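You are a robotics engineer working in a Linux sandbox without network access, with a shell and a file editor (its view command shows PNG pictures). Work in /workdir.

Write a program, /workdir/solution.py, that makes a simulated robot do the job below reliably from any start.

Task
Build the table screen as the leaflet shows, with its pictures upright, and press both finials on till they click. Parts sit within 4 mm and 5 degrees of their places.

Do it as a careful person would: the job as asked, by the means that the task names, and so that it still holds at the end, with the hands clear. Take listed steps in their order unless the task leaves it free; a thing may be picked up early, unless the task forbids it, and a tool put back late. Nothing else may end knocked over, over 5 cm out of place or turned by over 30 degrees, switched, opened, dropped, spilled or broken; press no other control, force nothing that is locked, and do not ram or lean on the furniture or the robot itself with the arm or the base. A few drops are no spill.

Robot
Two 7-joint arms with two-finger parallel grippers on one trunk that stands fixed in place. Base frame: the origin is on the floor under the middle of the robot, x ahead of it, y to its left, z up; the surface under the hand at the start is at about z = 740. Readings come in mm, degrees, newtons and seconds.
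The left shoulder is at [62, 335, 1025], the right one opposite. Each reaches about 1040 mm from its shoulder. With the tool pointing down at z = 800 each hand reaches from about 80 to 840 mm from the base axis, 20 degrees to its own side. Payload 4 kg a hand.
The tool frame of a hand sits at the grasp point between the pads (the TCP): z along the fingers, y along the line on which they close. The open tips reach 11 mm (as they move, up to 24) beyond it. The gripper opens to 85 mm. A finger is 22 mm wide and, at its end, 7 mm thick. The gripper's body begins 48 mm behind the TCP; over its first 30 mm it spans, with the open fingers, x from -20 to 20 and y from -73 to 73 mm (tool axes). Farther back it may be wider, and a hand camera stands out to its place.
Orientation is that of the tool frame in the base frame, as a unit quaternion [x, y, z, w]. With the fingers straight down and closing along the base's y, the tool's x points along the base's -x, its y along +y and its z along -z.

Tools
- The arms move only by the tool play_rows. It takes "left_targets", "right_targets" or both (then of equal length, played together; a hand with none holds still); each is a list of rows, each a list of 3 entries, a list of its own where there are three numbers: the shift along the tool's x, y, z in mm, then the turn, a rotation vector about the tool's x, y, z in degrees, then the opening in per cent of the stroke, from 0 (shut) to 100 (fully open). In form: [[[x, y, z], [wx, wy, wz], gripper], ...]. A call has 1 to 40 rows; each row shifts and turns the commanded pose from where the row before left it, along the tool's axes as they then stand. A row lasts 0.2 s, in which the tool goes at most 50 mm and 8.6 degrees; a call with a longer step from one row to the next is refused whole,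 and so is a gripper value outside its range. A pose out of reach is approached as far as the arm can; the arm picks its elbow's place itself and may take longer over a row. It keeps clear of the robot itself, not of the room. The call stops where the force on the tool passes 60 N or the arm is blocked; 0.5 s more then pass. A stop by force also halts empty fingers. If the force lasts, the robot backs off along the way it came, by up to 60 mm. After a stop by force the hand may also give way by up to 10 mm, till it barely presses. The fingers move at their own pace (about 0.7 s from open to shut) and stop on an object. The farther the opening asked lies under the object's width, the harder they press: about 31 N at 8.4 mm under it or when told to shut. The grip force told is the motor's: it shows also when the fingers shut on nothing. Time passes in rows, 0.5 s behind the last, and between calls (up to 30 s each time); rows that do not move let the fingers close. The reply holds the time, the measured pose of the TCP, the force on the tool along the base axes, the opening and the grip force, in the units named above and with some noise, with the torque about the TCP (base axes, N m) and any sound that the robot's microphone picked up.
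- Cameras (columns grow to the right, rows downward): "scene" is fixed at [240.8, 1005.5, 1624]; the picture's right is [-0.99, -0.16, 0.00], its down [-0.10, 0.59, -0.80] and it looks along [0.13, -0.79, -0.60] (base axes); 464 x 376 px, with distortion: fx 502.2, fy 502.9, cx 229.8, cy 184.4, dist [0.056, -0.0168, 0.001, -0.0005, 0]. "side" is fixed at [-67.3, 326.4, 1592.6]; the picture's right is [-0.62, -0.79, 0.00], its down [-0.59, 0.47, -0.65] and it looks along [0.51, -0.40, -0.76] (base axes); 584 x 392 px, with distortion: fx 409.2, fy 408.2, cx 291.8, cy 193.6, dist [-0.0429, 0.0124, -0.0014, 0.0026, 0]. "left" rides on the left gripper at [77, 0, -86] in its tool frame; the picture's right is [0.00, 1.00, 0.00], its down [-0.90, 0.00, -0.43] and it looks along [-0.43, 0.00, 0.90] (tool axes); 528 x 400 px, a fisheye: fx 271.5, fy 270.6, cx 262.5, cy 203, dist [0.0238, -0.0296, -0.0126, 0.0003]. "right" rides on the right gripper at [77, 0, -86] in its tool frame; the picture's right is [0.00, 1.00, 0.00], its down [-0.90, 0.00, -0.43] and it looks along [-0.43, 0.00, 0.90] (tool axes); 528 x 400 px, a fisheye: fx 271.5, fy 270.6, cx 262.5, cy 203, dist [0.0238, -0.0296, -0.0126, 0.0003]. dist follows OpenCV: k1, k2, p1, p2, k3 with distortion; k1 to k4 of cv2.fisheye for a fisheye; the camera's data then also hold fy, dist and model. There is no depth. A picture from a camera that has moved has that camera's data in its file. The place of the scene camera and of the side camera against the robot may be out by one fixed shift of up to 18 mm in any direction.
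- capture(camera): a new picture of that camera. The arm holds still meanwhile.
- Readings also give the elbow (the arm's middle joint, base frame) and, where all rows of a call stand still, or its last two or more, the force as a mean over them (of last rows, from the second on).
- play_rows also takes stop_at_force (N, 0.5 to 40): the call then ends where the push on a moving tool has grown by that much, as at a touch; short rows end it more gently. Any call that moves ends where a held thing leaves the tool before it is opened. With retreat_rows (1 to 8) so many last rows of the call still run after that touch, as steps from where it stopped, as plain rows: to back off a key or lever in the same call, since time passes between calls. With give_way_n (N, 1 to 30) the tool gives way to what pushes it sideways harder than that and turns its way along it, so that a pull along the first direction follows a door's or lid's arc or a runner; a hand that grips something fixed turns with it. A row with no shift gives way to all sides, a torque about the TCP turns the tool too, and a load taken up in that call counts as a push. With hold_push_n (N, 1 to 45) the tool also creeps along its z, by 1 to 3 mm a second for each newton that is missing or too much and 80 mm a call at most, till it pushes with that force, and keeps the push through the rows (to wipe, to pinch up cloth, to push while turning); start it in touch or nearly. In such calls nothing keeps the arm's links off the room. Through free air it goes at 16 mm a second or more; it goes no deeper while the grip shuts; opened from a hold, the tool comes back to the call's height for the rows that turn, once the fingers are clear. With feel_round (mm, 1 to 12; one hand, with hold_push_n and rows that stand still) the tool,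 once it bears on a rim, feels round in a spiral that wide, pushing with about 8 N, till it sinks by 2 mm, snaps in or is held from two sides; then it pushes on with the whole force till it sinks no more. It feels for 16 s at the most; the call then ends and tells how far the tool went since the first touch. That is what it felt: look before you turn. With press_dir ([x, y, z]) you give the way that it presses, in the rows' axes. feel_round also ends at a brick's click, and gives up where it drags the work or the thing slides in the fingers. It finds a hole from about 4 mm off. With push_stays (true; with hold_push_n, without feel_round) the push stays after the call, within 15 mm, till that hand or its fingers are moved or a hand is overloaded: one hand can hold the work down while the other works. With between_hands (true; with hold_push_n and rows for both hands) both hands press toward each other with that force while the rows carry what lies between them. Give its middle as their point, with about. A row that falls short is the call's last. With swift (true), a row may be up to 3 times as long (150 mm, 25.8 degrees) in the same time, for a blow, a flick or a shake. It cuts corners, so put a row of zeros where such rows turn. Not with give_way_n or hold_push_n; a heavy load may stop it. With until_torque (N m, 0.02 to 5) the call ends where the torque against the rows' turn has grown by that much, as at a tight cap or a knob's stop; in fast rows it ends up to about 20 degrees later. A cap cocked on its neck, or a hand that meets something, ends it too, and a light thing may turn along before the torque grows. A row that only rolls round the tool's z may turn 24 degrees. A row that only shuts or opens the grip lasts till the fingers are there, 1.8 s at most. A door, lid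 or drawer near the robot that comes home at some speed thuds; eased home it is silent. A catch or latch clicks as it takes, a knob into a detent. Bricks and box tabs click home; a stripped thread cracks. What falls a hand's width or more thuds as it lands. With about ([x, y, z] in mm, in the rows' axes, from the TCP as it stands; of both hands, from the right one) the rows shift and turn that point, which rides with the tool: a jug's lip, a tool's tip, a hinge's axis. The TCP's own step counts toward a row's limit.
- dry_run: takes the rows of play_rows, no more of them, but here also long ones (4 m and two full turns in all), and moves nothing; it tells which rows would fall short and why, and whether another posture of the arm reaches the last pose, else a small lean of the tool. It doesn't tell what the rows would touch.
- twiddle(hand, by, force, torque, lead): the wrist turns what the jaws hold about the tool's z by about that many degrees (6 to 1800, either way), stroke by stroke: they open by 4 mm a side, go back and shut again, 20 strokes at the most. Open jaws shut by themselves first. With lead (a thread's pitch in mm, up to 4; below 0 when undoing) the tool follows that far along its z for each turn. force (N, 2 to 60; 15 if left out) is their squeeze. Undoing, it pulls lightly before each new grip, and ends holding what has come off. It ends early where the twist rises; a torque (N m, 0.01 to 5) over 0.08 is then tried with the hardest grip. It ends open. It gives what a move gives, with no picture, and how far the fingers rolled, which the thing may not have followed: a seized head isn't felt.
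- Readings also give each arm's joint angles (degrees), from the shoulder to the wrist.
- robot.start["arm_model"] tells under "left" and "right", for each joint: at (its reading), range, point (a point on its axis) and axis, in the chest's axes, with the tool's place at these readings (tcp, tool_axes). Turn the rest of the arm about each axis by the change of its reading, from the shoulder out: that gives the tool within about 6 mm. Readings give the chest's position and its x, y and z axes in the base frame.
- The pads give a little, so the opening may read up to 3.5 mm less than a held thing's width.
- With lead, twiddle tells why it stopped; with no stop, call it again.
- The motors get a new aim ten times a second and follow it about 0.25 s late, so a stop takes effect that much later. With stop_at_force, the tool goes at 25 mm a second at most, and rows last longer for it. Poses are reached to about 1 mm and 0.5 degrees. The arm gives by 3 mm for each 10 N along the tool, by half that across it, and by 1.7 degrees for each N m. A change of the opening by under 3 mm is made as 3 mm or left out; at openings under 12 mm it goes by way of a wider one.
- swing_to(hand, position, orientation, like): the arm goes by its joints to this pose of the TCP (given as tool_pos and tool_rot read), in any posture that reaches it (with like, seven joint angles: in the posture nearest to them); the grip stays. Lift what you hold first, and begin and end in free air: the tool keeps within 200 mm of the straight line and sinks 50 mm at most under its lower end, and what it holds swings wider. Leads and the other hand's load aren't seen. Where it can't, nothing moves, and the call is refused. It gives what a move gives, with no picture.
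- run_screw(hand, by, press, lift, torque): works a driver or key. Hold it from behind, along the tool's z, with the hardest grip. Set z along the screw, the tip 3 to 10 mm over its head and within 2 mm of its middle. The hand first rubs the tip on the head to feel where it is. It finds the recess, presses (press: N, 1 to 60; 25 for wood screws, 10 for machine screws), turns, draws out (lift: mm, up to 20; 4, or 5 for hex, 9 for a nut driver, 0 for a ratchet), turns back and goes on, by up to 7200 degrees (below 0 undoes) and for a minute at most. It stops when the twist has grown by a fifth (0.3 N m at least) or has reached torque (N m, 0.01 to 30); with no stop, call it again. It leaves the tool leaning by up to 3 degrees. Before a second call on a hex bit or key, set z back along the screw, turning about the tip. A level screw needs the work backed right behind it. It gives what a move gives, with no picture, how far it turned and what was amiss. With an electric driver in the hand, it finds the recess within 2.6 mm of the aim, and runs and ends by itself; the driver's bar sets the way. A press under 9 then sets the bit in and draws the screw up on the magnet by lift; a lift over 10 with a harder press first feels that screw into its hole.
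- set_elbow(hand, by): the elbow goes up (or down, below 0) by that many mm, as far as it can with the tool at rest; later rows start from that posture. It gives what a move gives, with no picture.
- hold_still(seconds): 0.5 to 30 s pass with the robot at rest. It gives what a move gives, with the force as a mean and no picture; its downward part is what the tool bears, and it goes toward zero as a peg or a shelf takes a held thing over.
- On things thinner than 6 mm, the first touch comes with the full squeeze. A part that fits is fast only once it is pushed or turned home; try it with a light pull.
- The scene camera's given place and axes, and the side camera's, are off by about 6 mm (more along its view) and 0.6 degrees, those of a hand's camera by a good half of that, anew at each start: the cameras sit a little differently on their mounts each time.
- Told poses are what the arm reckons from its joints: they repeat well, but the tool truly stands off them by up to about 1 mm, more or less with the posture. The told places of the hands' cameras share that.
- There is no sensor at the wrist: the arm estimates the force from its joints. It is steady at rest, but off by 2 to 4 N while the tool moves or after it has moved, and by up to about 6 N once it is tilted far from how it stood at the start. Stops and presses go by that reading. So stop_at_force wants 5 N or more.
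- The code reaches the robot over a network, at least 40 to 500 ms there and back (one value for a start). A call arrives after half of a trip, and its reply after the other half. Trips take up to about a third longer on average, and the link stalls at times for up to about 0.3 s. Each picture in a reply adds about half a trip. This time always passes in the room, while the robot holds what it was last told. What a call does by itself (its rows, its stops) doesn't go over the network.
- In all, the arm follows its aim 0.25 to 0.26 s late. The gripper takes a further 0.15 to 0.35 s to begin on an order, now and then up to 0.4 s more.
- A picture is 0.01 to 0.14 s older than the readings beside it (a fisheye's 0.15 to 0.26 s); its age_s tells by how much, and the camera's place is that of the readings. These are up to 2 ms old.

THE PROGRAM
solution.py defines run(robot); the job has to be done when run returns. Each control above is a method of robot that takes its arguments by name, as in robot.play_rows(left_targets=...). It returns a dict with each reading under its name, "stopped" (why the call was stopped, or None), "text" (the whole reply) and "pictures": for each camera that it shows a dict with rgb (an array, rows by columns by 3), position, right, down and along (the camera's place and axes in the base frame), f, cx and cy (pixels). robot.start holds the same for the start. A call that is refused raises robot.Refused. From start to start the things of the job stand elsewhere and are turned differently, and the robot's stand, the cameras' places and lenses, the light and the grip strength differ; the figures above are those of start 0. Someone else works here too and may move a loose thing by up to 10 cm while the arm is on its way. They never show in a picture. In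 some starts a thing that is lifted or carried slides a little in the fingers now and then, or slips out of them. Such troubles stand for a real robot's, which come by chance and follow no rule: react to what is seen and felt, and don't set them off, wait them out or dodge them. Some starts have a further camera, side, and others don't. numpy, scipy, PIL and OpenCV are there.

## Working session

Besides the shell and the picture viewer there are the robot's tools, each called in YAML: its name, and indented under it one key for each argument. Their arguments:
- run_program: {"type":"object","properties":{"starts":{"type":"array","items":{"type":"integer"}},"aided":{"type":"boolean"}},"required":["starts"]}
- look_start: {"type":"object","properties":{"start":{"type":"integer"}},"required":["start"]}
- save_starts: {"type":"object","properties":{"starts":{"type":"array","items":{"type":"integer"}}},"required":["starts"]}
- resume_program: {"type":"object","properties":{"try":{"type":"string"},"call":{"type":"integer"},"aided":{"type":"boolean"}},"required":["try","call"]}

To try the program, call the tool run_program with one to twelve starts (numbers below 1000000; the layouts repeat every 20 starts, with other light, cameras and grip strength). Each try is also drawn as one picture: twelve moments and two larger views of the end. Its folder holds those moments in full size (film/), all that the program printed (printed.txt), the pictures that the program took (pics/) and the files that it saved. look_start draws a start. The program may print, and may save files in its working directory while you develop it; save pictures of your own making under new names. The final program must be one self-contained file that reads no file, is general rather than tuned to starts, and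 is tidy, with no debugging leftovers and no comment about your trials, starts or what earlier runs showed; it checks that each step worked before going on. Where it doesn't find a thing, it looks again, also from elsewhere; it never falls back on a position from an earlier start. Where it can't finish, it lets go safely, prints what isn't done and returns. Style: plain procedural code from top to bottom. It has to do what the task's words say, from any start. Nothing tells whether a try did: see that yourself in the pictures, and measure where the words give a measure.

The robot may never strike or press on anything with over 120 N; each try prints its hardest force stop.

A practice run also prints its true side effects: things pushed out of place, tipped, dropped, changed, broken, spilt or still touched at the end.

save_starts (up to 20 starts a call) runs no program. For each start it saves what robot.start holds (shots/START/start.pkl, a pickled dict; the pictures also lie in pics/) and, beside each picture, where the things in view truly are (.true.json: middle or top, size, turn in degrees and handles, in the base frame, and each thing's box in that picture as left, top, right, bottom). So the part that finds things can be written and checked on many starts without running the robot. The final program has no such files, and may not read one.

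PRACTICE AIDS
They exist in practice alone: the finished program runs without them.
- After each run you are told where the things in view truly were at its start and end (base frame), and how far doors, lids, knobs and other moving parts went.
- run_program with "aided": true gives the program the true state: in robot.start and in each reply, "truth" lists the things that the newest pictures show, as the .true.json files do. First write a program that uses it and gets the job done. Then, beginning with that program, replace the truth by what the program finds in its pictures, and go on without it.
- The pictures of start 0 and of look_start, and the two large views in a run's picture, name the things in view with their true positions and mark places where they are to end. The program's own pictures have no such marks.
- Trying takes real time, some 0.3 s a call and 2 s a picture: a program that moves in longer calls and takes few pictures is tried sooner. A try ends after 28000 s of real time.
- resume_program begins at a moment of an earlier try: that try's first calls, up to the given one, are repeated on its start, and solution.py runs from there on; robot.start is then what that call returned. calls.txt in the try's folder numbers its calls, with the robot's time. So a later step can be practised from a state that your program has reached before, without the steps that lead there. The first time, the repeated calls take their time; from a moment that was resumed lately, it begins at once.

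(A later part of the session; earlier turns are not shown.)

```bash
cd /workdir; cat src/b_vision.py; cat src/c_motion.py
```

```text
# ---------------------------------------------------------------- pictures

# Usual brightness, redness and yellowness of each stuff, in units of how much these vary.
LOOKS = np.array([[0, 0, 0], [-2.2, 4.5, 0], [0, 0, 0], [-0.8, -2.0, 4.0], [-5.5, 1.0, -1.5], [-1.7, 0, -1.8],
                  [-2.2, -3.5, -2.5], [0.3, 0, -1.8], [-4.5, 0, -2.0]])


def make_view(picture, hand, tool, width):
    axes = Rotation.from_matrix(np.array([picture["right"], picture["down"], picture["along"]]).T)
    told = shift(*picture["position"])
    told[:3, :3] = axes.as_matrix()
    rgb = np.asarray(picture["rgb"], np.float32)
    red, green, blue = np.log(cv2.GaussianBlur(rgb, (0, 0), 0.8) + 10).transpose(2, 0, 1)
    looks = np.dstack([(red + green + blue) / 3 / 0.4, (red - green - 0.6 * (green - blue)) / 0.1,
                       (green - blue) / 0.13])
    return {"hand": hand, "told": told, "pose": told, "rgb": rgb, "looks": looks,
            "gripper": {"kind": "hand", "shape": hand_shape(round(width)), "pose": tool},
            "focus": np.array([picture["f"], picture["fy"]]), "centre": np.array([picture["cx"], picture["cy"]]),
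            "lens": np.array(picture["dist"])}


def to_pixels(view, points):
    """Pixels of points given in the camera's own axes."""
    across = np.hypot(points[..., 0], points[..., 1]) + 1e-9
    angle = np.minimum(np.arctan2(across, points[..., 2]), 1.25)
    bent = angle * np.polyval(np.r_[view["lens"][::-1], 1.0], angle ** 2)
    return points[..., :2] * (bent / across)[..., None] * view["focus"] + view["centre"]


def project(view, points):
    return to_pixels(view, carry(inverse(view["pose"]), points))


def in_picture(view, pixels):
    size = np.array(view["rgb"].shape[1::-1])
    return ((pixels > 4) & (pixels < size - 5)).all(-1) & (
        np.linalg.norm((pixels - view["centre"]) / view["focus"], axis=-1) < 0.93)


def sample(image, pixels):
    pixels = pixels.astype(np.float32)
    return cv2.remap(image, pixels[..., 0], pixels[..., 1], cv2.INTER_CUBIC, borderMode=cv2.BORDER_REPLICATE)


def outline(view, item, others):
    """The item's edge points that should show in this view, and the change of looks across each."""
    form, eye = item["shape"], view["pose"][:3, 3]
    points = carry(item["pose"], form["points"])
    rays, far = unit(points - eye), np.linalg.norm(points - eye, axis=1)
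    sideways = np.cross(rays, form["tangents"] @ item["pose"][:3, :3].T)
    chosen = np.flatnonzero((np.linalg.norm(sideways, axis=1) > 0.25) & in_picture(view, project(view, points)))
    rays, far, sideways = rays[chosen], far[chosen], unit(sideways[chosen])
    items = [item] + [one for one in others + [view["gripper"]] if one is not item]
    offsets = np.array([-2.0, -0.25, 0.25, 2.0])[:, None, None] / view["focus"][0]
    distance, stuff, owner = (a.reshape(4, -1) for a in cast(eye, unit(rays + offsets * sideways).reshape(-1, 3), items))
    good = ((owner[1:3] == 0) & (abs(distance[1:3] - far) < 4)).any(0) & (distance[1:3] > far - 4).all(0)
    good &= (stuff[0] == stuff[1]) & (stuff[2] == stuff[3]) & ~((stuff == ROBOT) & (owner != 0)).any(0)
    change = LOOKS[stuff[2]] - LOOKS[stuff[1]]
    good &= np.linalg.norm(change, axis=1) > 1
    chosen = chosen[good]
    return {"points": form["points"][chosen], "sideways": sideways[good] @ item["pose"][:3, :3],
            "change": unit(change[good])}


def find_edges(view, edges, seen_as, reach):
    """Looks across each edge point for the expected change. Gives pixels, normals and which were found."""
    points = carry(seen_as, edges["points"])
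    pixels = to_pixels(view, points)
    normals = unit(to_pixels(view, points + 0.2 * edges["sideways"] @ seen_as[:3, :3].T) - pixels)
    tangents = normals[:, ::-1] * [1, -1]
    steps = np.arange(-reach - 4, reach + 4.01, 0.5)
    lines = pixels[:, None] + steps[None, :, None] * normals[:, None]
    looks, rgb = (sum(sample(image, lines + side * tangents[:, None]) for side in (-1, 0, 1)) / 3
                  for image in (view["looks"], view["rgb"]))
    level = np.einsum("nsc,nc->ns", looks, edges["change"])
    rise = level[:, 10:-6] - level[:, 6:-10]
    best = (np.minimum(rise, 2.5 + 0.15 * rise) * (1 - 0.35 * (steps[8:-8] / (reach + 1)) ** 2)).argmax(1)
    rows = np.arange(len(best))
    found = rise[rows, best] > 0.55
    best = best + 8
    contrast = unit(rgb[rows, best + 4] - rgb[rows, best - 4])
    level = np.einsum("nsc,nc->ns", rgb, contrast)
    window = best[:, None] + np.arange(-4, 5)
    slope = level[rows[:, None], window + 2] - level[rows[:, None], window - 2]
    peak = slope[:, 1:-1].argmax(1) + 1
    before, top, after = (slope[rows, peak + k] for k in (-1, 0, 1))
    fraction = np.clip(0.5 * (after - before) / np.maximum(2 * top - before - after, 1e-3), -0.5, 0.5)
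    offset = steps[best] + 0.5 * (peak - 4 + fraction)
    return pixels + offset[:, None] * normals, normals, found, offset


def adjust(pairs, seen_as, spread, reaches, start=None):
    """Finds the numbers for which the edges of all (view, outline) pairs meet those in the pictures.

    seen_as(numbers) gives each pair's pose in its camera; spread tells how far each number may be from zero.
    Also gives, for each pair, how many edge points are met and how many there are."""
    numbers = np.zeros(len(spread)) if start is None else start.copy()
    used = [i for i, (_, edges) in enumerate(pairs) if len(edges["points"])]
    for reach in reaches:
        poses = np.array(seen_as(numbers))
        slopes = np.array([np.array(seen_as(numbers + 1e-3 * e)) - poses for e in np.eye(len(spread))]) / 1e-3
        matrix, errors = [np.zeros((0, len(spread)))], [np.zeros(0)]
        for i in used:
            view, edges = pairs[i]
            _, normals, found, offset = find_edges(view, edges, poses[i], reach)
            points = carry(poses[i], edges["points"])
            pixels = to_pixels(view, points)
            pull = np.stack([((to_pixels(view, points + 0.01 * e) - pixels) * normals).sum(1) / 0.01
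                             for e in np.eye(3)], axis=1)
            lever = pull[:, :, None] * np.c_[edges["points"], np.ones(len(points))][:, None, :]
            matrix.append((lever.reshape(-1, 12) @ slopes[:, i, :3].reshape(-1, 12).T)[found])
            errors.append(offset[found])
        matrix, errors = np.vstack(matrix), np.concatenate(errors)
        change = np.zeros(len(spread))
        for scale in np.maximum(reach * np.array([0.8, 0.5, 0.3, 0.25]), 0.5):
            weights = 1 / (1 + ((errors - matrix @ change) / scale) ** 2) / max(1.0, scale) ** 2
            change = np.linalg.solve((matrix.T * weights) @ matrix + np.diag(1 / spread ** 2),
                                     (matrix.T * weights) @ errors - numbers / spread ** 2)
        numbers = numbers + change
    poses, tally = seen_as(numbers), np.zeros((len(pairs), 2))
    for i in used:
        _, _, found, offset = find_edges(*pairs[i], poses[i], 2)
        tally[i] = (found * np.clip(2 - abs(offset) / 0.7, 0, 1)).sum(), len(found)
    return numbers, tally


# ---------------------------------------------------------------- the arms

DOWN = turn(y=180)
arms = {}
scene = []


class Trouble(Exception):
    """A step did not work out; it may be tried again."""


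def tool_at(x, y, z, yaw=0.0, lean=0.0):
    """A tool that points down, turned by yaw, then leant towards its camera's side."""
    return shift(x, y, z) @ turn(z=yaw) @ turn(y=lean) @ DOWN


def set_up_arms(start):
    chest = shift(*start["chest position"])
    chest[:3, :3] = np.array(start["chest axes"]).T
    for hand in HANDS:
        model = start["arm_model"][hand]
        tool = shift(*model["tcp"])
        tool[:3, :3] = np.array(model["tool_axes"]).T
        arms[hand] = {"zero": np.array(model["at"]), "range": np.array(model["range"]), "tool": chest @ tool,
                      "points": carry(chest, np.array(model["point"])),
                      "axes": unit(np.array(model["axis"]) @ chest[:3, :3].T),
                      "opening": 85.0, "held": None, "grip": None, "lens": np.eye(4), "bias": np.zeros(3)}
    take_readings(start)
    for hand, arm in arms.items():
        arm["aim"] = arm["pose"]
        view = make_view(start["pictures"][hand], hand, arm["pose"], arm["width"])
        arm["fingers"] = inverse(view["told"]) @ arm["pose"]


def take_readings(reply):
    for hand, arm in arms.items():
        arm["pose"] = shift(*reply[hand + "_tool_pos"])
        arm["pose"][:3, :3] = Rotation.from_quat(reply[hand + "_tool_rot"]).as_matrix()
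        arm["joints"] = np.array(reply[hand + "_joint angles"])
        arm["width"] = float(np.clip(reply[hand + "_gripper_width"], 0, 86))
        arm["force"] = np.array(reply[hand + "_ft_force"])
    return reply


def where(hand):
    """The pose of the hand as its camera sees the world."""
    return shift(*-arms[hand]["bias"]) @ arms[hand]["pose"]


def aimed(hand):
    return shift(*-arms[hand]["bias"]) @ arms[hand]["aim"]


def forward(hand, joints):
    """The tool's pose at these joint angles, and a point on and the direction of each joint's axis."""
    arm = arms[hand]
    rotation, offset, points, axes = np.eye(3), np.zeros(3), [], []
    for point, axis, angle in zip(arm["points"], arm["axes"], np.radians(joints - arm["zero"])):
        points.append(rotation @ point + offset)
        axes.append(rotation @ axis)
        rotation = rotation @ cv2.Rodrigues(axis * angle)[0]
        offset = points[-1] - rotation @ point
    tool = shift(*offset)
    tool[:3, :3] = rotation
    return tool @ arm["tool"], np.array(points), np.array(axes)


def solve(hand, pose, joints):
    """Joint angles for a pose near the given ones, with the third joint as it is; None if there are none."""
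    joints, free = np.array(joints, float), [0, 1, 3, 4, 5, 6]
    for _ in range(25):
        tool, points, axes = forward(hand, joints)
        spin = Rotation.from_matrix(pose[:3, :3] @ tool[:3, :3].T).as_rotvec()
        wrist = pose[:3, 3] - 310 * pose[:3, 2] - (tool[:3, 3] - 310 * tool[:3, 2])
        error = np.r_[wrist, 100 * spin]
        if np.linalg.norm(error) < 0.5:
            return (joints + 180) % 360 - 180
        slopes = np.c_[np.cross(axes, tool[:3, 3] - 310 * tool[:3, 2] - points), 100 * axes][free].T
        change = np.degrees(np.linalg.solve(slopes.T @ slopes + 20 * np.eye(6), slopes.T @ error))
        joints[free] += change * min(1.0, 40 / abs(change).max())
    return None


def comfortable(hand, joints, margin=7.0):
    """Clear of the joints' stops and of singular postures, with the elbow high and near its own shoulder."""
    if joints is None:
        return False
    limits, points = arms[hand]["range"], forward(hand, joints)[1]
    elbow = points[3] - points[1]
    return bool((joints > limits[:, 0] + margin).all() and (joints < limits[:, 1] - margin / 2).all()
                and joints[3] > 10 + margin and abs(joints[5]) > margin and abs(elbow[1]) < 300
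                and abs(points[3, 1]) < 540 and elbow[2] > 60 and elbow[0] > -60)


def postures(hand, poses):
    """Comfortable joint angles for the first of some poses from which the others can be reached as well."""
    arm = arms[hand]
    wrist = poses[0][:3, 3] - 310 * poses[0][:3, 2] - arm["points"][1]
    if not 245 < np.linalg.norm(wrist) < 725:
        return
    for swivel in (0, -25, 25, -50, 50, -75, 75):
        seed = np.array([heading(wrist) * arm["axes"][0, 2], 30, swivel, 90, 0, 60, 0])
        joints = solve(hand, poses[0], seed)
        if joints is None:
            continue
        flipped = (joints + [0, 0, 0, 0, 180, -2 * joints[5], 180] + 180) % 360 - 180
        for choice in sorted((joints, flipped), key=lambda angles: abs(angles[4])):
            if abs(choice[4]) < 135 and comfortable(hand, choice) and all(
                    comfortable(hand, other) and abs(other - choice).max() < 70
                    for other in (solve(hand, pose, choice) for pose in poses[1:])):
                yield choice


def reachable(hand, poses):
    return next(postures(hand, poses), None) is not None


def hand_at(pose, width):
    return {"kind": "hand", "shape": hand_shape(round(width)), "pose": pose}


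def obstacles(hand, without=()):
    """What this hand may run into: the things about, and the other hand with its load."""
    other = OTHER[hand]
    if arms[other]["held"]:
        arms[other]["held"]["pose"] = where(other) @ arms[other]["grip"]
    left_out = [arms[hand]["held"], *without]
    return [item for item in scene if not any(item is one for one in left_out)] + [
        hand_at(where(other), arms[other]["width"])]


def clearance(item, others):
    """The least distance between an item and others."""
    points = carry(item["pose"], item["shape"]["points"])
    least = 60.0
    for other in others:
        if np.linalg.norm(middle_of(other) - middle_of(item)) < other["shape"]["radius"] + item["shape"]["radius"] + 40:
            distance = min(depth_in(other, points).min(),
                           depth_in(item, carry(other["pose"], other["shape"]["points"])).min())
            least = min(least, distance - (12 if other["kind"] in ("hand", "leaflet") else 0))
    return least


def clearance_along(hand, poses, others):
    """The least distance of the hand, with its load, from others at any of these poses."""
    arm, least = arms[hand], 60.0
    for pose in poses:
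        least = min(least, clearance(hand_at(pose, arm["width"]), others))
        if arm["held"]:
            least = min(least, clearance(dict(arm["held"], pose=pose @ arm["grip"]), others))
        if least < -5:
            break
    return least


def line(first, second, count):
    """Poses from after the first one up to the second."""
    step = step_between(first, second)
    return [first @ nudge(step * (i + 1) / count) for i in range(count)]


def after_move(hand, reply):
    arm = arms[hand]
    take_readings(reply)
    distance, angle = gap(arm["aim"], arm["pose"])
    if reply["stopped"] or distance > 4 or angle > 2:
        arm["aim"] = arm["pose"]
    if arm["held"]:
        arm["held"]["pose"] = where(hand) @ arm["grip"]
        if arm["width"] < 2:
            kind, arm["held"]["lost"], arm["held"] = arm["held"]["kind"], True, None
            raise Trouble(f"the {kind} slipped out of the {hand} hand")
    return reply


def move(robot, hand, goal, pace=30.0, **options):
    """Goes straight to a pose, by at most pace mm a row. Gives the last reply."""
    arm = arms[hand]
    goal = shift(*arm["bias"]) @ goal
    distance, angle = gap(arm["aim"], goal)
    poses = [arm["aim"]] + line(arm["aim"], goal, int(max(distance / pace, angle / 6)) + 1)
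    steps = [step_between(a, b).tolist() for a, b in zip(poses, poses[1:])]
    rows = [[step[:3], step[3:], min(100.0, arm["opening"] / 0.85)] for step in steps]
    for first in range(0, len(rows), 40):
        arm["aim"] = poses[min(first + 40, len(rows))]
        reply = after_move(hand, robot.play_rows(**{hand + "_targets": rows[first:first + 40]}, **options))
        if reply["stopped"]:
            break
    return reply


def go(robot, hand, goal, pace=30.0, **options):
    """A straight move that has to arrive."""
    reply = move(robot, hand, goal, pace, **options)
    if gap(where(hand), goal)[0] > 5:
        raise Trouble(f"the {hand} hand did not arrive: {reply['stopped']}")


def set_opening(robot, hand, opening):
    arms[hand]["opening"] = opening
    row = [[0, 0, 0], [0, 0, 0], min(100.0, opening / 0.85)]
    return after_move(hand, robot.play_rows(**{hand + "_targets": [row]}))


def swing(robot, hand, goal, joints):
    arm = arms[hand]
    goal = shift(*arm["bias"]) @ goal
    try:
        reply = robot.swing_to(hand=hand, position=goal[:3, 3].tolist(), like=joints.tolist(),
                               orientation=Rotation.from_matrix(goal[:3, :3]).as_quat().tolist())
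    except robot.Refused as refusal:
        raise Trouble(f"the {hand} arm would not swing: {refusal}") from None
    arm["aim"] = goal
    after_move(hand, reply)
    if gap(arm["pose"], goal)[0] > 8:
        raise Trouble(f"the {hand} arm's swing ended early: {reply['stopped']}")


def swing_path(hand, first, second):
    count = int(abs(second - first).max() / 5) + 2
    return [forward(hand, first + (second - first) * i / count)[0] for i in range(count + 1)]


def travel(robot, hand, goal, then=()):
    """Goes to a pose by the lowest clear way: up, a swing, down. The arm ends in a posture that suits
    the poses that are to follow."""
    arm, start, others = arms[hand], aimed(hand), obstacles(hand)
    ends = sorted(postures(hand, [goal, *then]),
                  key=lambda joints: abs(joints - arm["joints"]).sum() + 1.5 * abs(joints[2]))
    heights = start[2, 3], goal[2, 3]
    margin = min(18, *(clearance_along(hand, [pose], others) - 2 for pose in (start, goal)))
    for end in ends[:4]:
        for height in np.arange(min(heights), max(1200, max(heights) + 1), 30):
            top_start, top_goal = (shift(z=max(0, height - pose[2, 3])) @ pose for pose in (start, goal))
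            first, second = solve(hand, top_start, arm["joints"]), solve(hand, top_goal, end)
            if first is None or not comfortable(hand, second, 3) or abs(first - arm["joints"]).max() > 90:
                continue
            path = swing_path(hand, first, second)
            if clearance_along(hand, path[1:-1], others) < 18 or clearance_along(
                    hand, line(start, top_start, 5) + line(goal, top_goal, 5), others) < margin:
                continue
            if height > start[2, 3]:
                go(robot, hand, top_start)
            swing(robot, hand, top_goal, second)
            if height > goal[2, 3]:
                go(robot, hand, goal)
            return
    raise Trouble(f"the {hand} hand has no clear way")


def look(robot, *hands):
    """A view from each of these hands, once the arms are at rest."""
    reply = robot.hold_still(seconds=0.5)
    for hand in HANDS:
        after_move(hand, reply)
    views = []
    for hand in hands:
        arm = arms[hand]
        view = make_view(robot.capture(camera=hand)["pictures"][hand], hand, arm["pose"], arm["width"])
        view["reading"] = arm["pose"]
        views.append(corrected(view))
        arm["bias"] = arm["pose"][:3, 3] - view["gripper"]["pose"][:3, 3]
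    return views


def corrected(view):
    view["pose"] = view["told"] @ arms[view["hand"]]["lens"]
    view["gripper"]["pose"] = view["pose"] @ arms[view["hand"]]["fingers"]
    return view
```

```bash
cd /workdir; cat tools/x_survey.py tools/rec.py tools/build.sh tools/dbg.py tools/t2.py
```

```text
def run(robot):
    set_up_arms(robot.start)
    scene.append(thing("table", shift(z=TABLE)))
    scene.append({"kind": "keep out", "shape": shape([box((250, 900), (-700, 700), (0, 225), PALE)], 500), "pose": shift(z=TABLE)})
    b=[t for t in robot.start['truth'] if t['name']=='screen base'][0]
    for hand, s in (("left", 1), ("right", -1)):
        go(robot, hand, shift(z=max(0, 1060 - where(hand)[2, 3])) @ where(hand))
    for hand, s in (("left", 1), ("right", -1)):
        travel(robot, hand, tool_at(470, 430 * s, 1060, 0))
    for hand, s in (("left", 1), ("right", -1)):
        for k,p in enumerate([(470, 430, 0), (470, 130, 0), (520, 110, 180), (520, 420, 180)]):
            travel(robot, hand, tool_at(p[0], p[1] * s, 1060, p[2]))
            look(robot, hand)
        keep=scene.pop()
        for yaw in (0,90,180):
            g=shift(b['centre'][0],b['centre'][1],850)@turn(z=yaw*s)@DOWN@shift(-10)
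            if reachable(hand,[shift(z=200)@g,g]):
                travel(robot,hand,shift(z=200)@g,[g]); go(robot,hand,shift(z=60)@g); look(robot,hand); go(robot,hand,shift(z=200)@g)
        scene.append(keep)
        travel(robot, hand, tool_at(470, 430 * s, 1060, 180))


# ---- practice only: record every reply
import pickle as _pk, time as _tm, traceback as _tb, zlib as _zl
_run = run
class _Rec:
    def __init__(s, r): s._r = r; s.start = r.start; s.Refused = r.Refused; s.log = [('start', {}, r.start)]
    def __getattr__(s, n):
        def f(**k):
            try: o = getattr(s._r, n)(**k)
            except s.Refused as e: s.log.append((n, k, ('refused', str(e)))); raise
            s.log.append((n, k, o)); return o
        return f
def run(robot):
    np.set_printoptions(precision=2, suppress=True, linewidth=200)
    r = _Rec(robot); t = _tm.time()
    try: _run(r)
    finally:
        for e in r.log:
            if isinstance(e[2], dict) and e[0] != 'start':
                for p in e[2].get('pictures', {}).values(): p['rgb'] = None
        _pk.dump(r.log, open('log.pkl', 'wb')); print('real', round(_tm.time() - t), 'cpu', round(_tm.process_time()))
#!/bin/bash
# usage: build.sh [extra.py]  -> solution.py with recorder
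cd /workdir; cat src/[a-z]_*.py $1 tools/rec.py > solution.py; python3 -m py_compile solution.py && wc -l solution.py
import sys,glob,pickle,types,time,os
import numpy as np
from PIL import Image,ImageDraw
np.set_printoptions(precision=2,suppress=True,linewidth=200)
def source():
    return ''.join(open(f).read() for f in sorted(glob.glob('/workdir/src/[a-z]_*.py')))
def module():
    m=types.ModuleType('sol'); open('/tmp/sol_src.py','w').write(source()); exec(compile(source(),'/tmp/sol_src.py','exec'),m.__dict__); return m
def draw(m,view,items,others,scale=2,crop=None,margin=25,gain=1.0):
    im=Image.fromarray(np.clip(view['rgb']*gain,0,255).astype(np.uint8)); im=im.resize((im.width*scale,im.height*scale),Image.BICUBIC); d=ImageDraw.Draw(im); allp=[]
    for it in items:
        e=m.outline(view,it,others)
        if not len(e['points']): continue
        T=m.inverse(view['pose'])@it['pose']; q,n,f,off=m.find_edges(view,e,T,2); p=m.to_pixels(view,m.carry(T,e['points'])); allp.append(p)
        for a,ok,o in zip((p+.5)*scale,f,off):
            c=(0,255,0) if ok and abs(o)<.8 else (255,255,0) if ok else (255,0,255); d.rectangle([a[0]-.5,a[1]-.5,a[0]+.5,a[1]+.5],fill=c)
    if crop is True and allp:
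        p=np.vstack(allp); crop=(max(0,p[:,0].min()-margin),max(0,p[:,1].min()-margin),min(528,p[:,0].max()+margin),min(400,p[:,1].max()+margin))
    if crop and crop is not True: im=im.crop([int(c*scale) for c in crop])
    return im.rotate(180)
def pack(ims,out='/workdir/v/a.png',width=1800):
    x=y=h=0; pos=[]
    for im in ims:
        if x+im.width>width and x: x=0;y+=h+2;h=0
        pos.append((x,y)); x+=im.width+2; h=max(h,im.height)
    W=Image.new('RGB',(max(p[0]+i.width for p,i in zip(pos,ims)),y+h))
    for p,im in zip(pos,ims): W.paste(im,p)
    W.save(out)
def oldview(m,f,width=85.1):
    r=pickle.load(open(f,'rb')); h=list(r['pictures'])[0]; T=m.shift(*r['pose'][0]); T[:3,:3]=r['pose'][1]
    if 'read' in r: width=r['read'][h+'_gripper_width']
    v=m.make_view(r['pictures'][h],h,T,width); v['r']=r; return v
import sys; sys.path.insert(0,'tools')
from dbg import *
m=module(); globals().update({k:v for k,v in m.__dict__.items() if not k.startswith('__')})
d='runs/007_start0/'
def pads(width,dz=0,hx=11,th=6.5,dy=0):
    half,tip=width/2+dy,tip_reach(width)+dz
    return shape([solid([(x,s*y,z) for y in(half,half+th) for x,z in mirrored([(hx,tip-37),(hx,tip-2.5),(hx-.7,tip-.7),(hx-2.5,tip)])],ROBOT) for s in SIDES],1.5)
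ims=[]
for h,n,k in(('left',9,'lb'),('right',7,'rb')):
    V=[oldview(m,d+f'{k}{i}.pkl') for i in range(n)]
    print(h,np.array([step_between(v['gripper']['pose'],v['told']) for v in V]).std(0),np.array([step_between(v['gripper']['pose'],v['told']) for v in V]).mean(0))
    mount=np.mean([step_between(v['gripper']['pose'],v['told']) for v in V],0); M=nudge(mount)
    for v in V: v['gripper']['pose']=v['told']@inverse(M)
    B=thing('base',shift(389,-7,740)@turn(z=53)); B0=B['pose']; T=[thing('table',shift(z=740))]
    for usef in(0,1):
      x=np.zeros(12+6*n); sp=np.r_[[4,4,4,.5,.5,.5],[5,5,.3,.05,.05,3],[.5,.5,.5,.05,.05,.05]*n]
      for reaches in((12,8,6,4),(3,2,2),(2,2)):
        for i,v in enumerate(V): v['pose']=v['told']@nudge(x[:6])
        B['pose']=B0@nudge(x[6:12]); P={'shape':pads(85.1),'pose':V[0]['gripper']['pose']}
        far=dict(V[0],gripper=dict(V[0]['gripper'],shape=shape(V[0]['gripper']['shape']['solids'][2:])))
        pairs=[(v,outline(v,B,T)) for v in V]+[(far,outline(far,P,T))]*usef
        f=lambda x:[inverse(v['told']@nudge(x[:6])@nudge(x[12+6*i:18+6*i]))@B0@nudge(x[6:12]) for i,v in enumerate(V)]+[inverse(M@nudge(x[:6]))]*usef
        x,t=adjust(pairs,f,sp,reaches,x)
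      print(x[:6],x[6:12],(t[:,0]/t[:,1]).round(2)); print('  ',x[12:].reshape(-1,6).std(0))
      far['pose']=far['told']@nudge(x[:6]); ims.append(draw(m,far,[P],T,5,(110,225,420,325)))
pack(ims)
```

run_program:
  starts: [0,3]
  aided: true

```text
start 0: the program ran to its end; ended at 119 s after 60 calls; force stops 0; side effects: none; picture: runs/008_start0/film.png
truly, at the start (base frame, mm): screen base middle [389.0, -7.0, 756.0], turned -127.0 degrees; carved brace middle [415.0, -182.0, 789.0], turned -90.0 degrees; carved brace middle [414.0, -244.0, 789.0], turned -90.0 degrees; carved brace middle [414.0, -306.0, 789.0], turned -90.0 degrees; carved brace middle [414.0, -368.0, 789.0], turned -90.0 degrees; grooved post middle [503.0, -225.0, 851.0], turned 180.0 degrees; grooved post middle [502.0, -325.0, 851.0], turned 180.0 degrees; narrow panel middle [466.0, 300.0, 769.0], turned -91.0 degrees; middle rail middle [406.0, 301.0, 756.0], turned -91.0 degrees; plum blossom panel middle [536.0, 298.0, 801.0], turned -91.0 degrees; top rail middle [336.0, 278.0, 767.0], turned 69.0 degrees; brass finial middle [340.0, -290.0, 758.0], turned 74.0 degrees; brass finial middle [539.0, -268.0, 758.0], turned -62.0 degrees; post board middle [433.0, -275.0, 755.0], turned -90.0 degrees; screen leaflet middle [776.0, -10.0, 873.0], turned -71.0 degrees
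truly, at the end (base frame, mm): screen base middle [389.0, -7.0, 756.0], turned -127.0 degrees; carved brace middle [415.0, -182.0, 789.0], turned -90.0 degrees; carved brace middle [414.0, -244.0, 789.0], turned -90.0 degrees; carved brace middle [414.0, -306.0, 789.0], turned -90.0 degrees; carved brace middle [414.0, -368.0, 789.0], turned -90.0 degrees; grooved post middle [503.0, -225.0, 851.0], turned 180.0 degrees; grooved post middle [502.0, -325.0, 851.0], turned 180.0 degrees; narrow panel middle [466.0, 300.0, 769.0], turned -91.0 degrees; middle rail middle [406.0, 301.0, 756.0], turned -91.0 degrees; plum blossom panel middle [536.0, 298.0, 801.0], turned -91.0 degrees; top rail middle [336.0, 278.0, 767.0], turned 69.0 degrees; brass finial middle [340.0, -290.0, 758.0], turned 74.0 degrees; brass finial middle [539.0, -268.0, 758.0], turned -62.0 degrees; panel board middle [441.0, 300.0, 751.0], turned -91.0 degrees; post board middle [433.0, -275.0, 755.0], turned -90.0 degrees
real 106 cpu 1

start 3: the program ran to its end; ended at 128 s after 60 calls; force stops 0; side effects: none; picture: runs/008_start3/film.png
truly, at the start (base frame, mm): screen base middle [377.0, 5.0, 756.0], turned 61.0 degrees; carved brace middle [465.0, -253.0, 789.0], turned -90.0 degrees; carved brace middle [465.0, -315.0, 789.0], turned -90.0 degrees; carved brace middle [465.0, -377.0, 789.0], turned -90.0 degrees; carved brace middle [465.0, -439.0, 789.0], turned -90.0 degrees; grooved post middle [554.0, -296.0, 851.0], turned 180.0 degrees; grooved post middle [554.0, -396.0, 851.0], turned 180.0 degrees; narrow panel middle [519.0, 370.0, 769.0], turned -88.0 degrees; middle rail middle [484.0, 292.0, 756.0], turned 90.0 degrees; plum blossom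 panel middle [589.0, 373.0, 801.0], turned -88.0 degrees; top rail middle [361.0, 299.0, 765.0], turned 67.0 degrees; brass finial middle [593.0, -442.0, 758.0], turned 13.0 degrees; brass finial middle [503.0, -408.0, 758.0], turned -40.0 degrees; post board middle [484.0, -346.0, 755.0], turned -90.0 degrees
truly, at the end (base frame, mm): screen base middle [377.0, 5.0, 756.0], turned 61.0 degrees; carved brace middle [465.0, -253.0, 789.0], turned -90.0 degrees; carved brace middle [465.0, -315.0, 789.0], turned -90.0 degrees; carved brace middle [465.0, -377.0, 789.0], turned -90.0 degrees; carved brace middle [465.0, -439.0, 789.0], turned -90.0 degrees; grooved post middle [554.0, -296.0, 851.0], turned 180.0 degrees; grooved post middle [554.0, -396.0, 851.0], turned 180.0 degrees; narrow panel middle [519.0, 370.0, 769.0], turned -88.0 degrees; middle rail middle [484.0, 292.0, 756.0], turned 90.0 degrees; plum blossom panel middle [589.0, 373.0, 801.0], turned -88.0 degrees; top rail middle [361.0, 299.0, 765.0], turned 67.0 degrees; brass finial middle [593.0, -442.0, 758.0], turned 13.0 degrees; brass finial middle [503.0, -408.0, 758.0], turned -40.0 degrees; panel board middle [494.0, 369.0, 751.0], turned -88.0 degrees; post board middle [484.0, -346.0, 755.0], turned -90.0 degrees
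real 112 cpu 1
```

View /workdir/runs/008_start3/film.png

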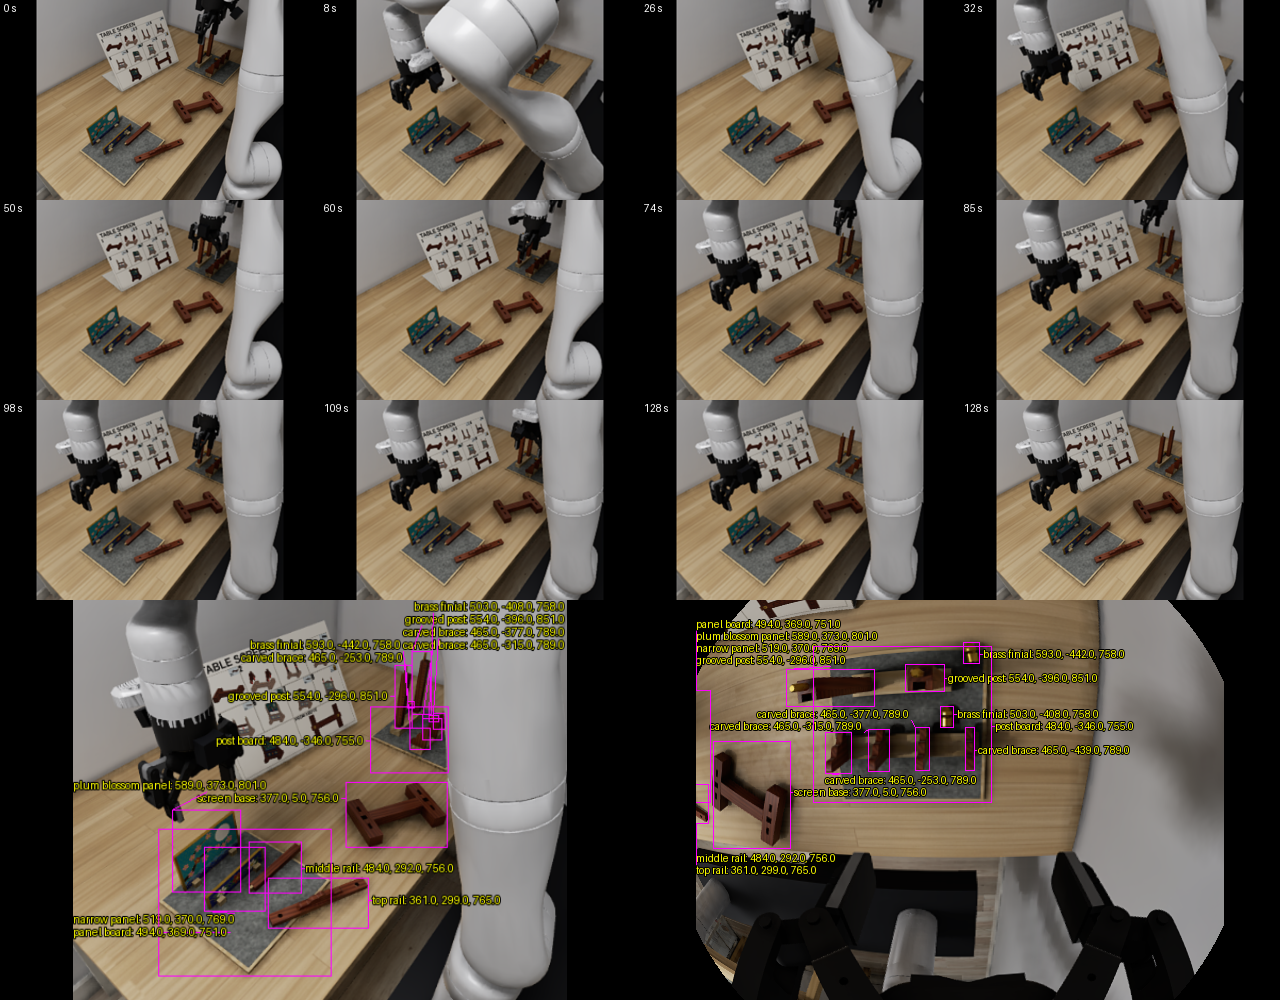

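```bash
cd /workdir; ls runs/008_start3 runs/008_start3/pics; cat runs/008_start3/calls.txt | cut -c1-200; cat tools/mont.py
```

```text
runs/008_start3:
calls.txt
film
film.png
log.pkl
pics
printed.txt
solution.py

runs/008_start3/pics:
000_left.json
000_left.png
000_right.json
000_right.png
000_scene.json
000_scene.png
000_side.json
000_side.png
008_left.json
008_left.png
012_left.json
012_left.png
016_left.json
016_left.png
020_left.json
020_left.png
025_left.json
025_left.png
031_left.json
031_left.png
037_left.json
037_left.png
043_right.json
043_right.png
047_right.json
047_right.png
051_right.json
051_right.png
055_right.json
055_right.png
060_right.json
060_right.png
066_right.json
066_right.png
072_right.json
072_right.png
1 1.4 s play_rows
2 2.2 s play_rows
3 7.7 s swing_to
4 9.7 s swing_to
5 10.6 s swing_to
6 11.7 s hold_still
7 11.9 s capture
8 15.2 s swing_to
9 16.4 s hold_still
10 16.5 s capture
11 26.2 s swing_to
12 27.3 s hold_still
13 27.5 s capture
14 30.8 s swing_to
15 31.9 s hold_still
16 32.1 s capture
17 39.3 s swing_to
18 41.0 s play_rows
19 42.1 s hold_still
20 42.3 s capture
21 44.2 s play_rows
22 49.6 s swing_to
23 51.3 s play_rows
24 52.4 s hold_still
25 52.6 s capture
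26 54.4 s play_rows
27 59.8 s swing_to
28 61.7 s play_rows
29 62.8 s hold_still
30 63.0 s capture
31 64.8 s play_rows
32 68.7 s swing_to
33 69.6 s swing_to
34 70.8 s hold_still
35 70.9 s capture
36 74.2 s swing_to
37 75.5 s hold_still
38 75.7 s capture
39 85.2 s swing_to
40 86.4 s hold_still
41 86.6 s capture
42 89.8 s swing_to
43 91.0 s hold_still
44 91.2 s capture
45 98.4 s swing_to
46 100.0 s play_rows
47 101.2 s hold_still
48 101.4 s capture
49 103.1 s play_rows
50 108.6 s swing_to
51 110.3 s play_rows
52 111.4 s hold_still
53 111.6 s capture
54 113.3 s play_rows
55 118.8 s swing_to
56 120.5 s play_rows
57 121.7 s hold_still
58 121.8 s capture
59 123.6 s play_rows
60 127.5 s swing_to
import sys,pickle,numpy as np
from PIL import Image, ImageDraw
def load(f):
    if f.endswith('.pkl'):
        r=pickle.load(open(f,'rb')); return Image.fromarray(list(r['pictures'].values())[0]['rgb'])
    return Image.open(f).convert('RGB')
def mont(files,cols,scale,out='v/a.png',rot=0,crop=None):
    ims=[load(f) for f in files]
    if crop: ims=[m.crop(crop) for m in ims]
    if rot: ims=[m.rotate(rot,expand=True) for m in ims]
    ims=[m.resize((int(m.width*scale),int(m.height*scale)),Image.LANCZOS) for m in ims]
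    w=max(m.width for m in ims);h=max(m.height for m in ims)
    W=Image.new('RGB',(w*cols,h*((len(ims)+cols-1)//cols)))
    for i,m in enumerate(ims):
        ImageDraw.Draw(m).text((3,3),files[i].split('/')[-1],fill=(0,255,255))
        W.paste(m,((i%cols)*w,(i//cols)*h))
    W.save(out)
if __name__=='__main__':
    import argparse
    a=argparse.ArgumentParser(); a.add_argument('f',nargs='+'); a.add_argument('-c',type=int,default=2); a.add_argument('-s',type=float,default=1.5); a.add_argument('-r',type=int,default=0); a.add_argument('-o',default='v/a.png'); a.add_argument('-k',type=int,nargs=4)
    x=a.parse_args(); mont(x.f,x.c,x.s,x.o,x.r,x.k)
```

```bash
cd /workdir; python3 tools/mont.py runs/008_start3/pics/0{08,12,16,20,25,31,37}_left.png runs/008_start3/pics/0{43,47,51,55,60}_right.png -c 4 -s 0.85
```

```text
(no output)
```

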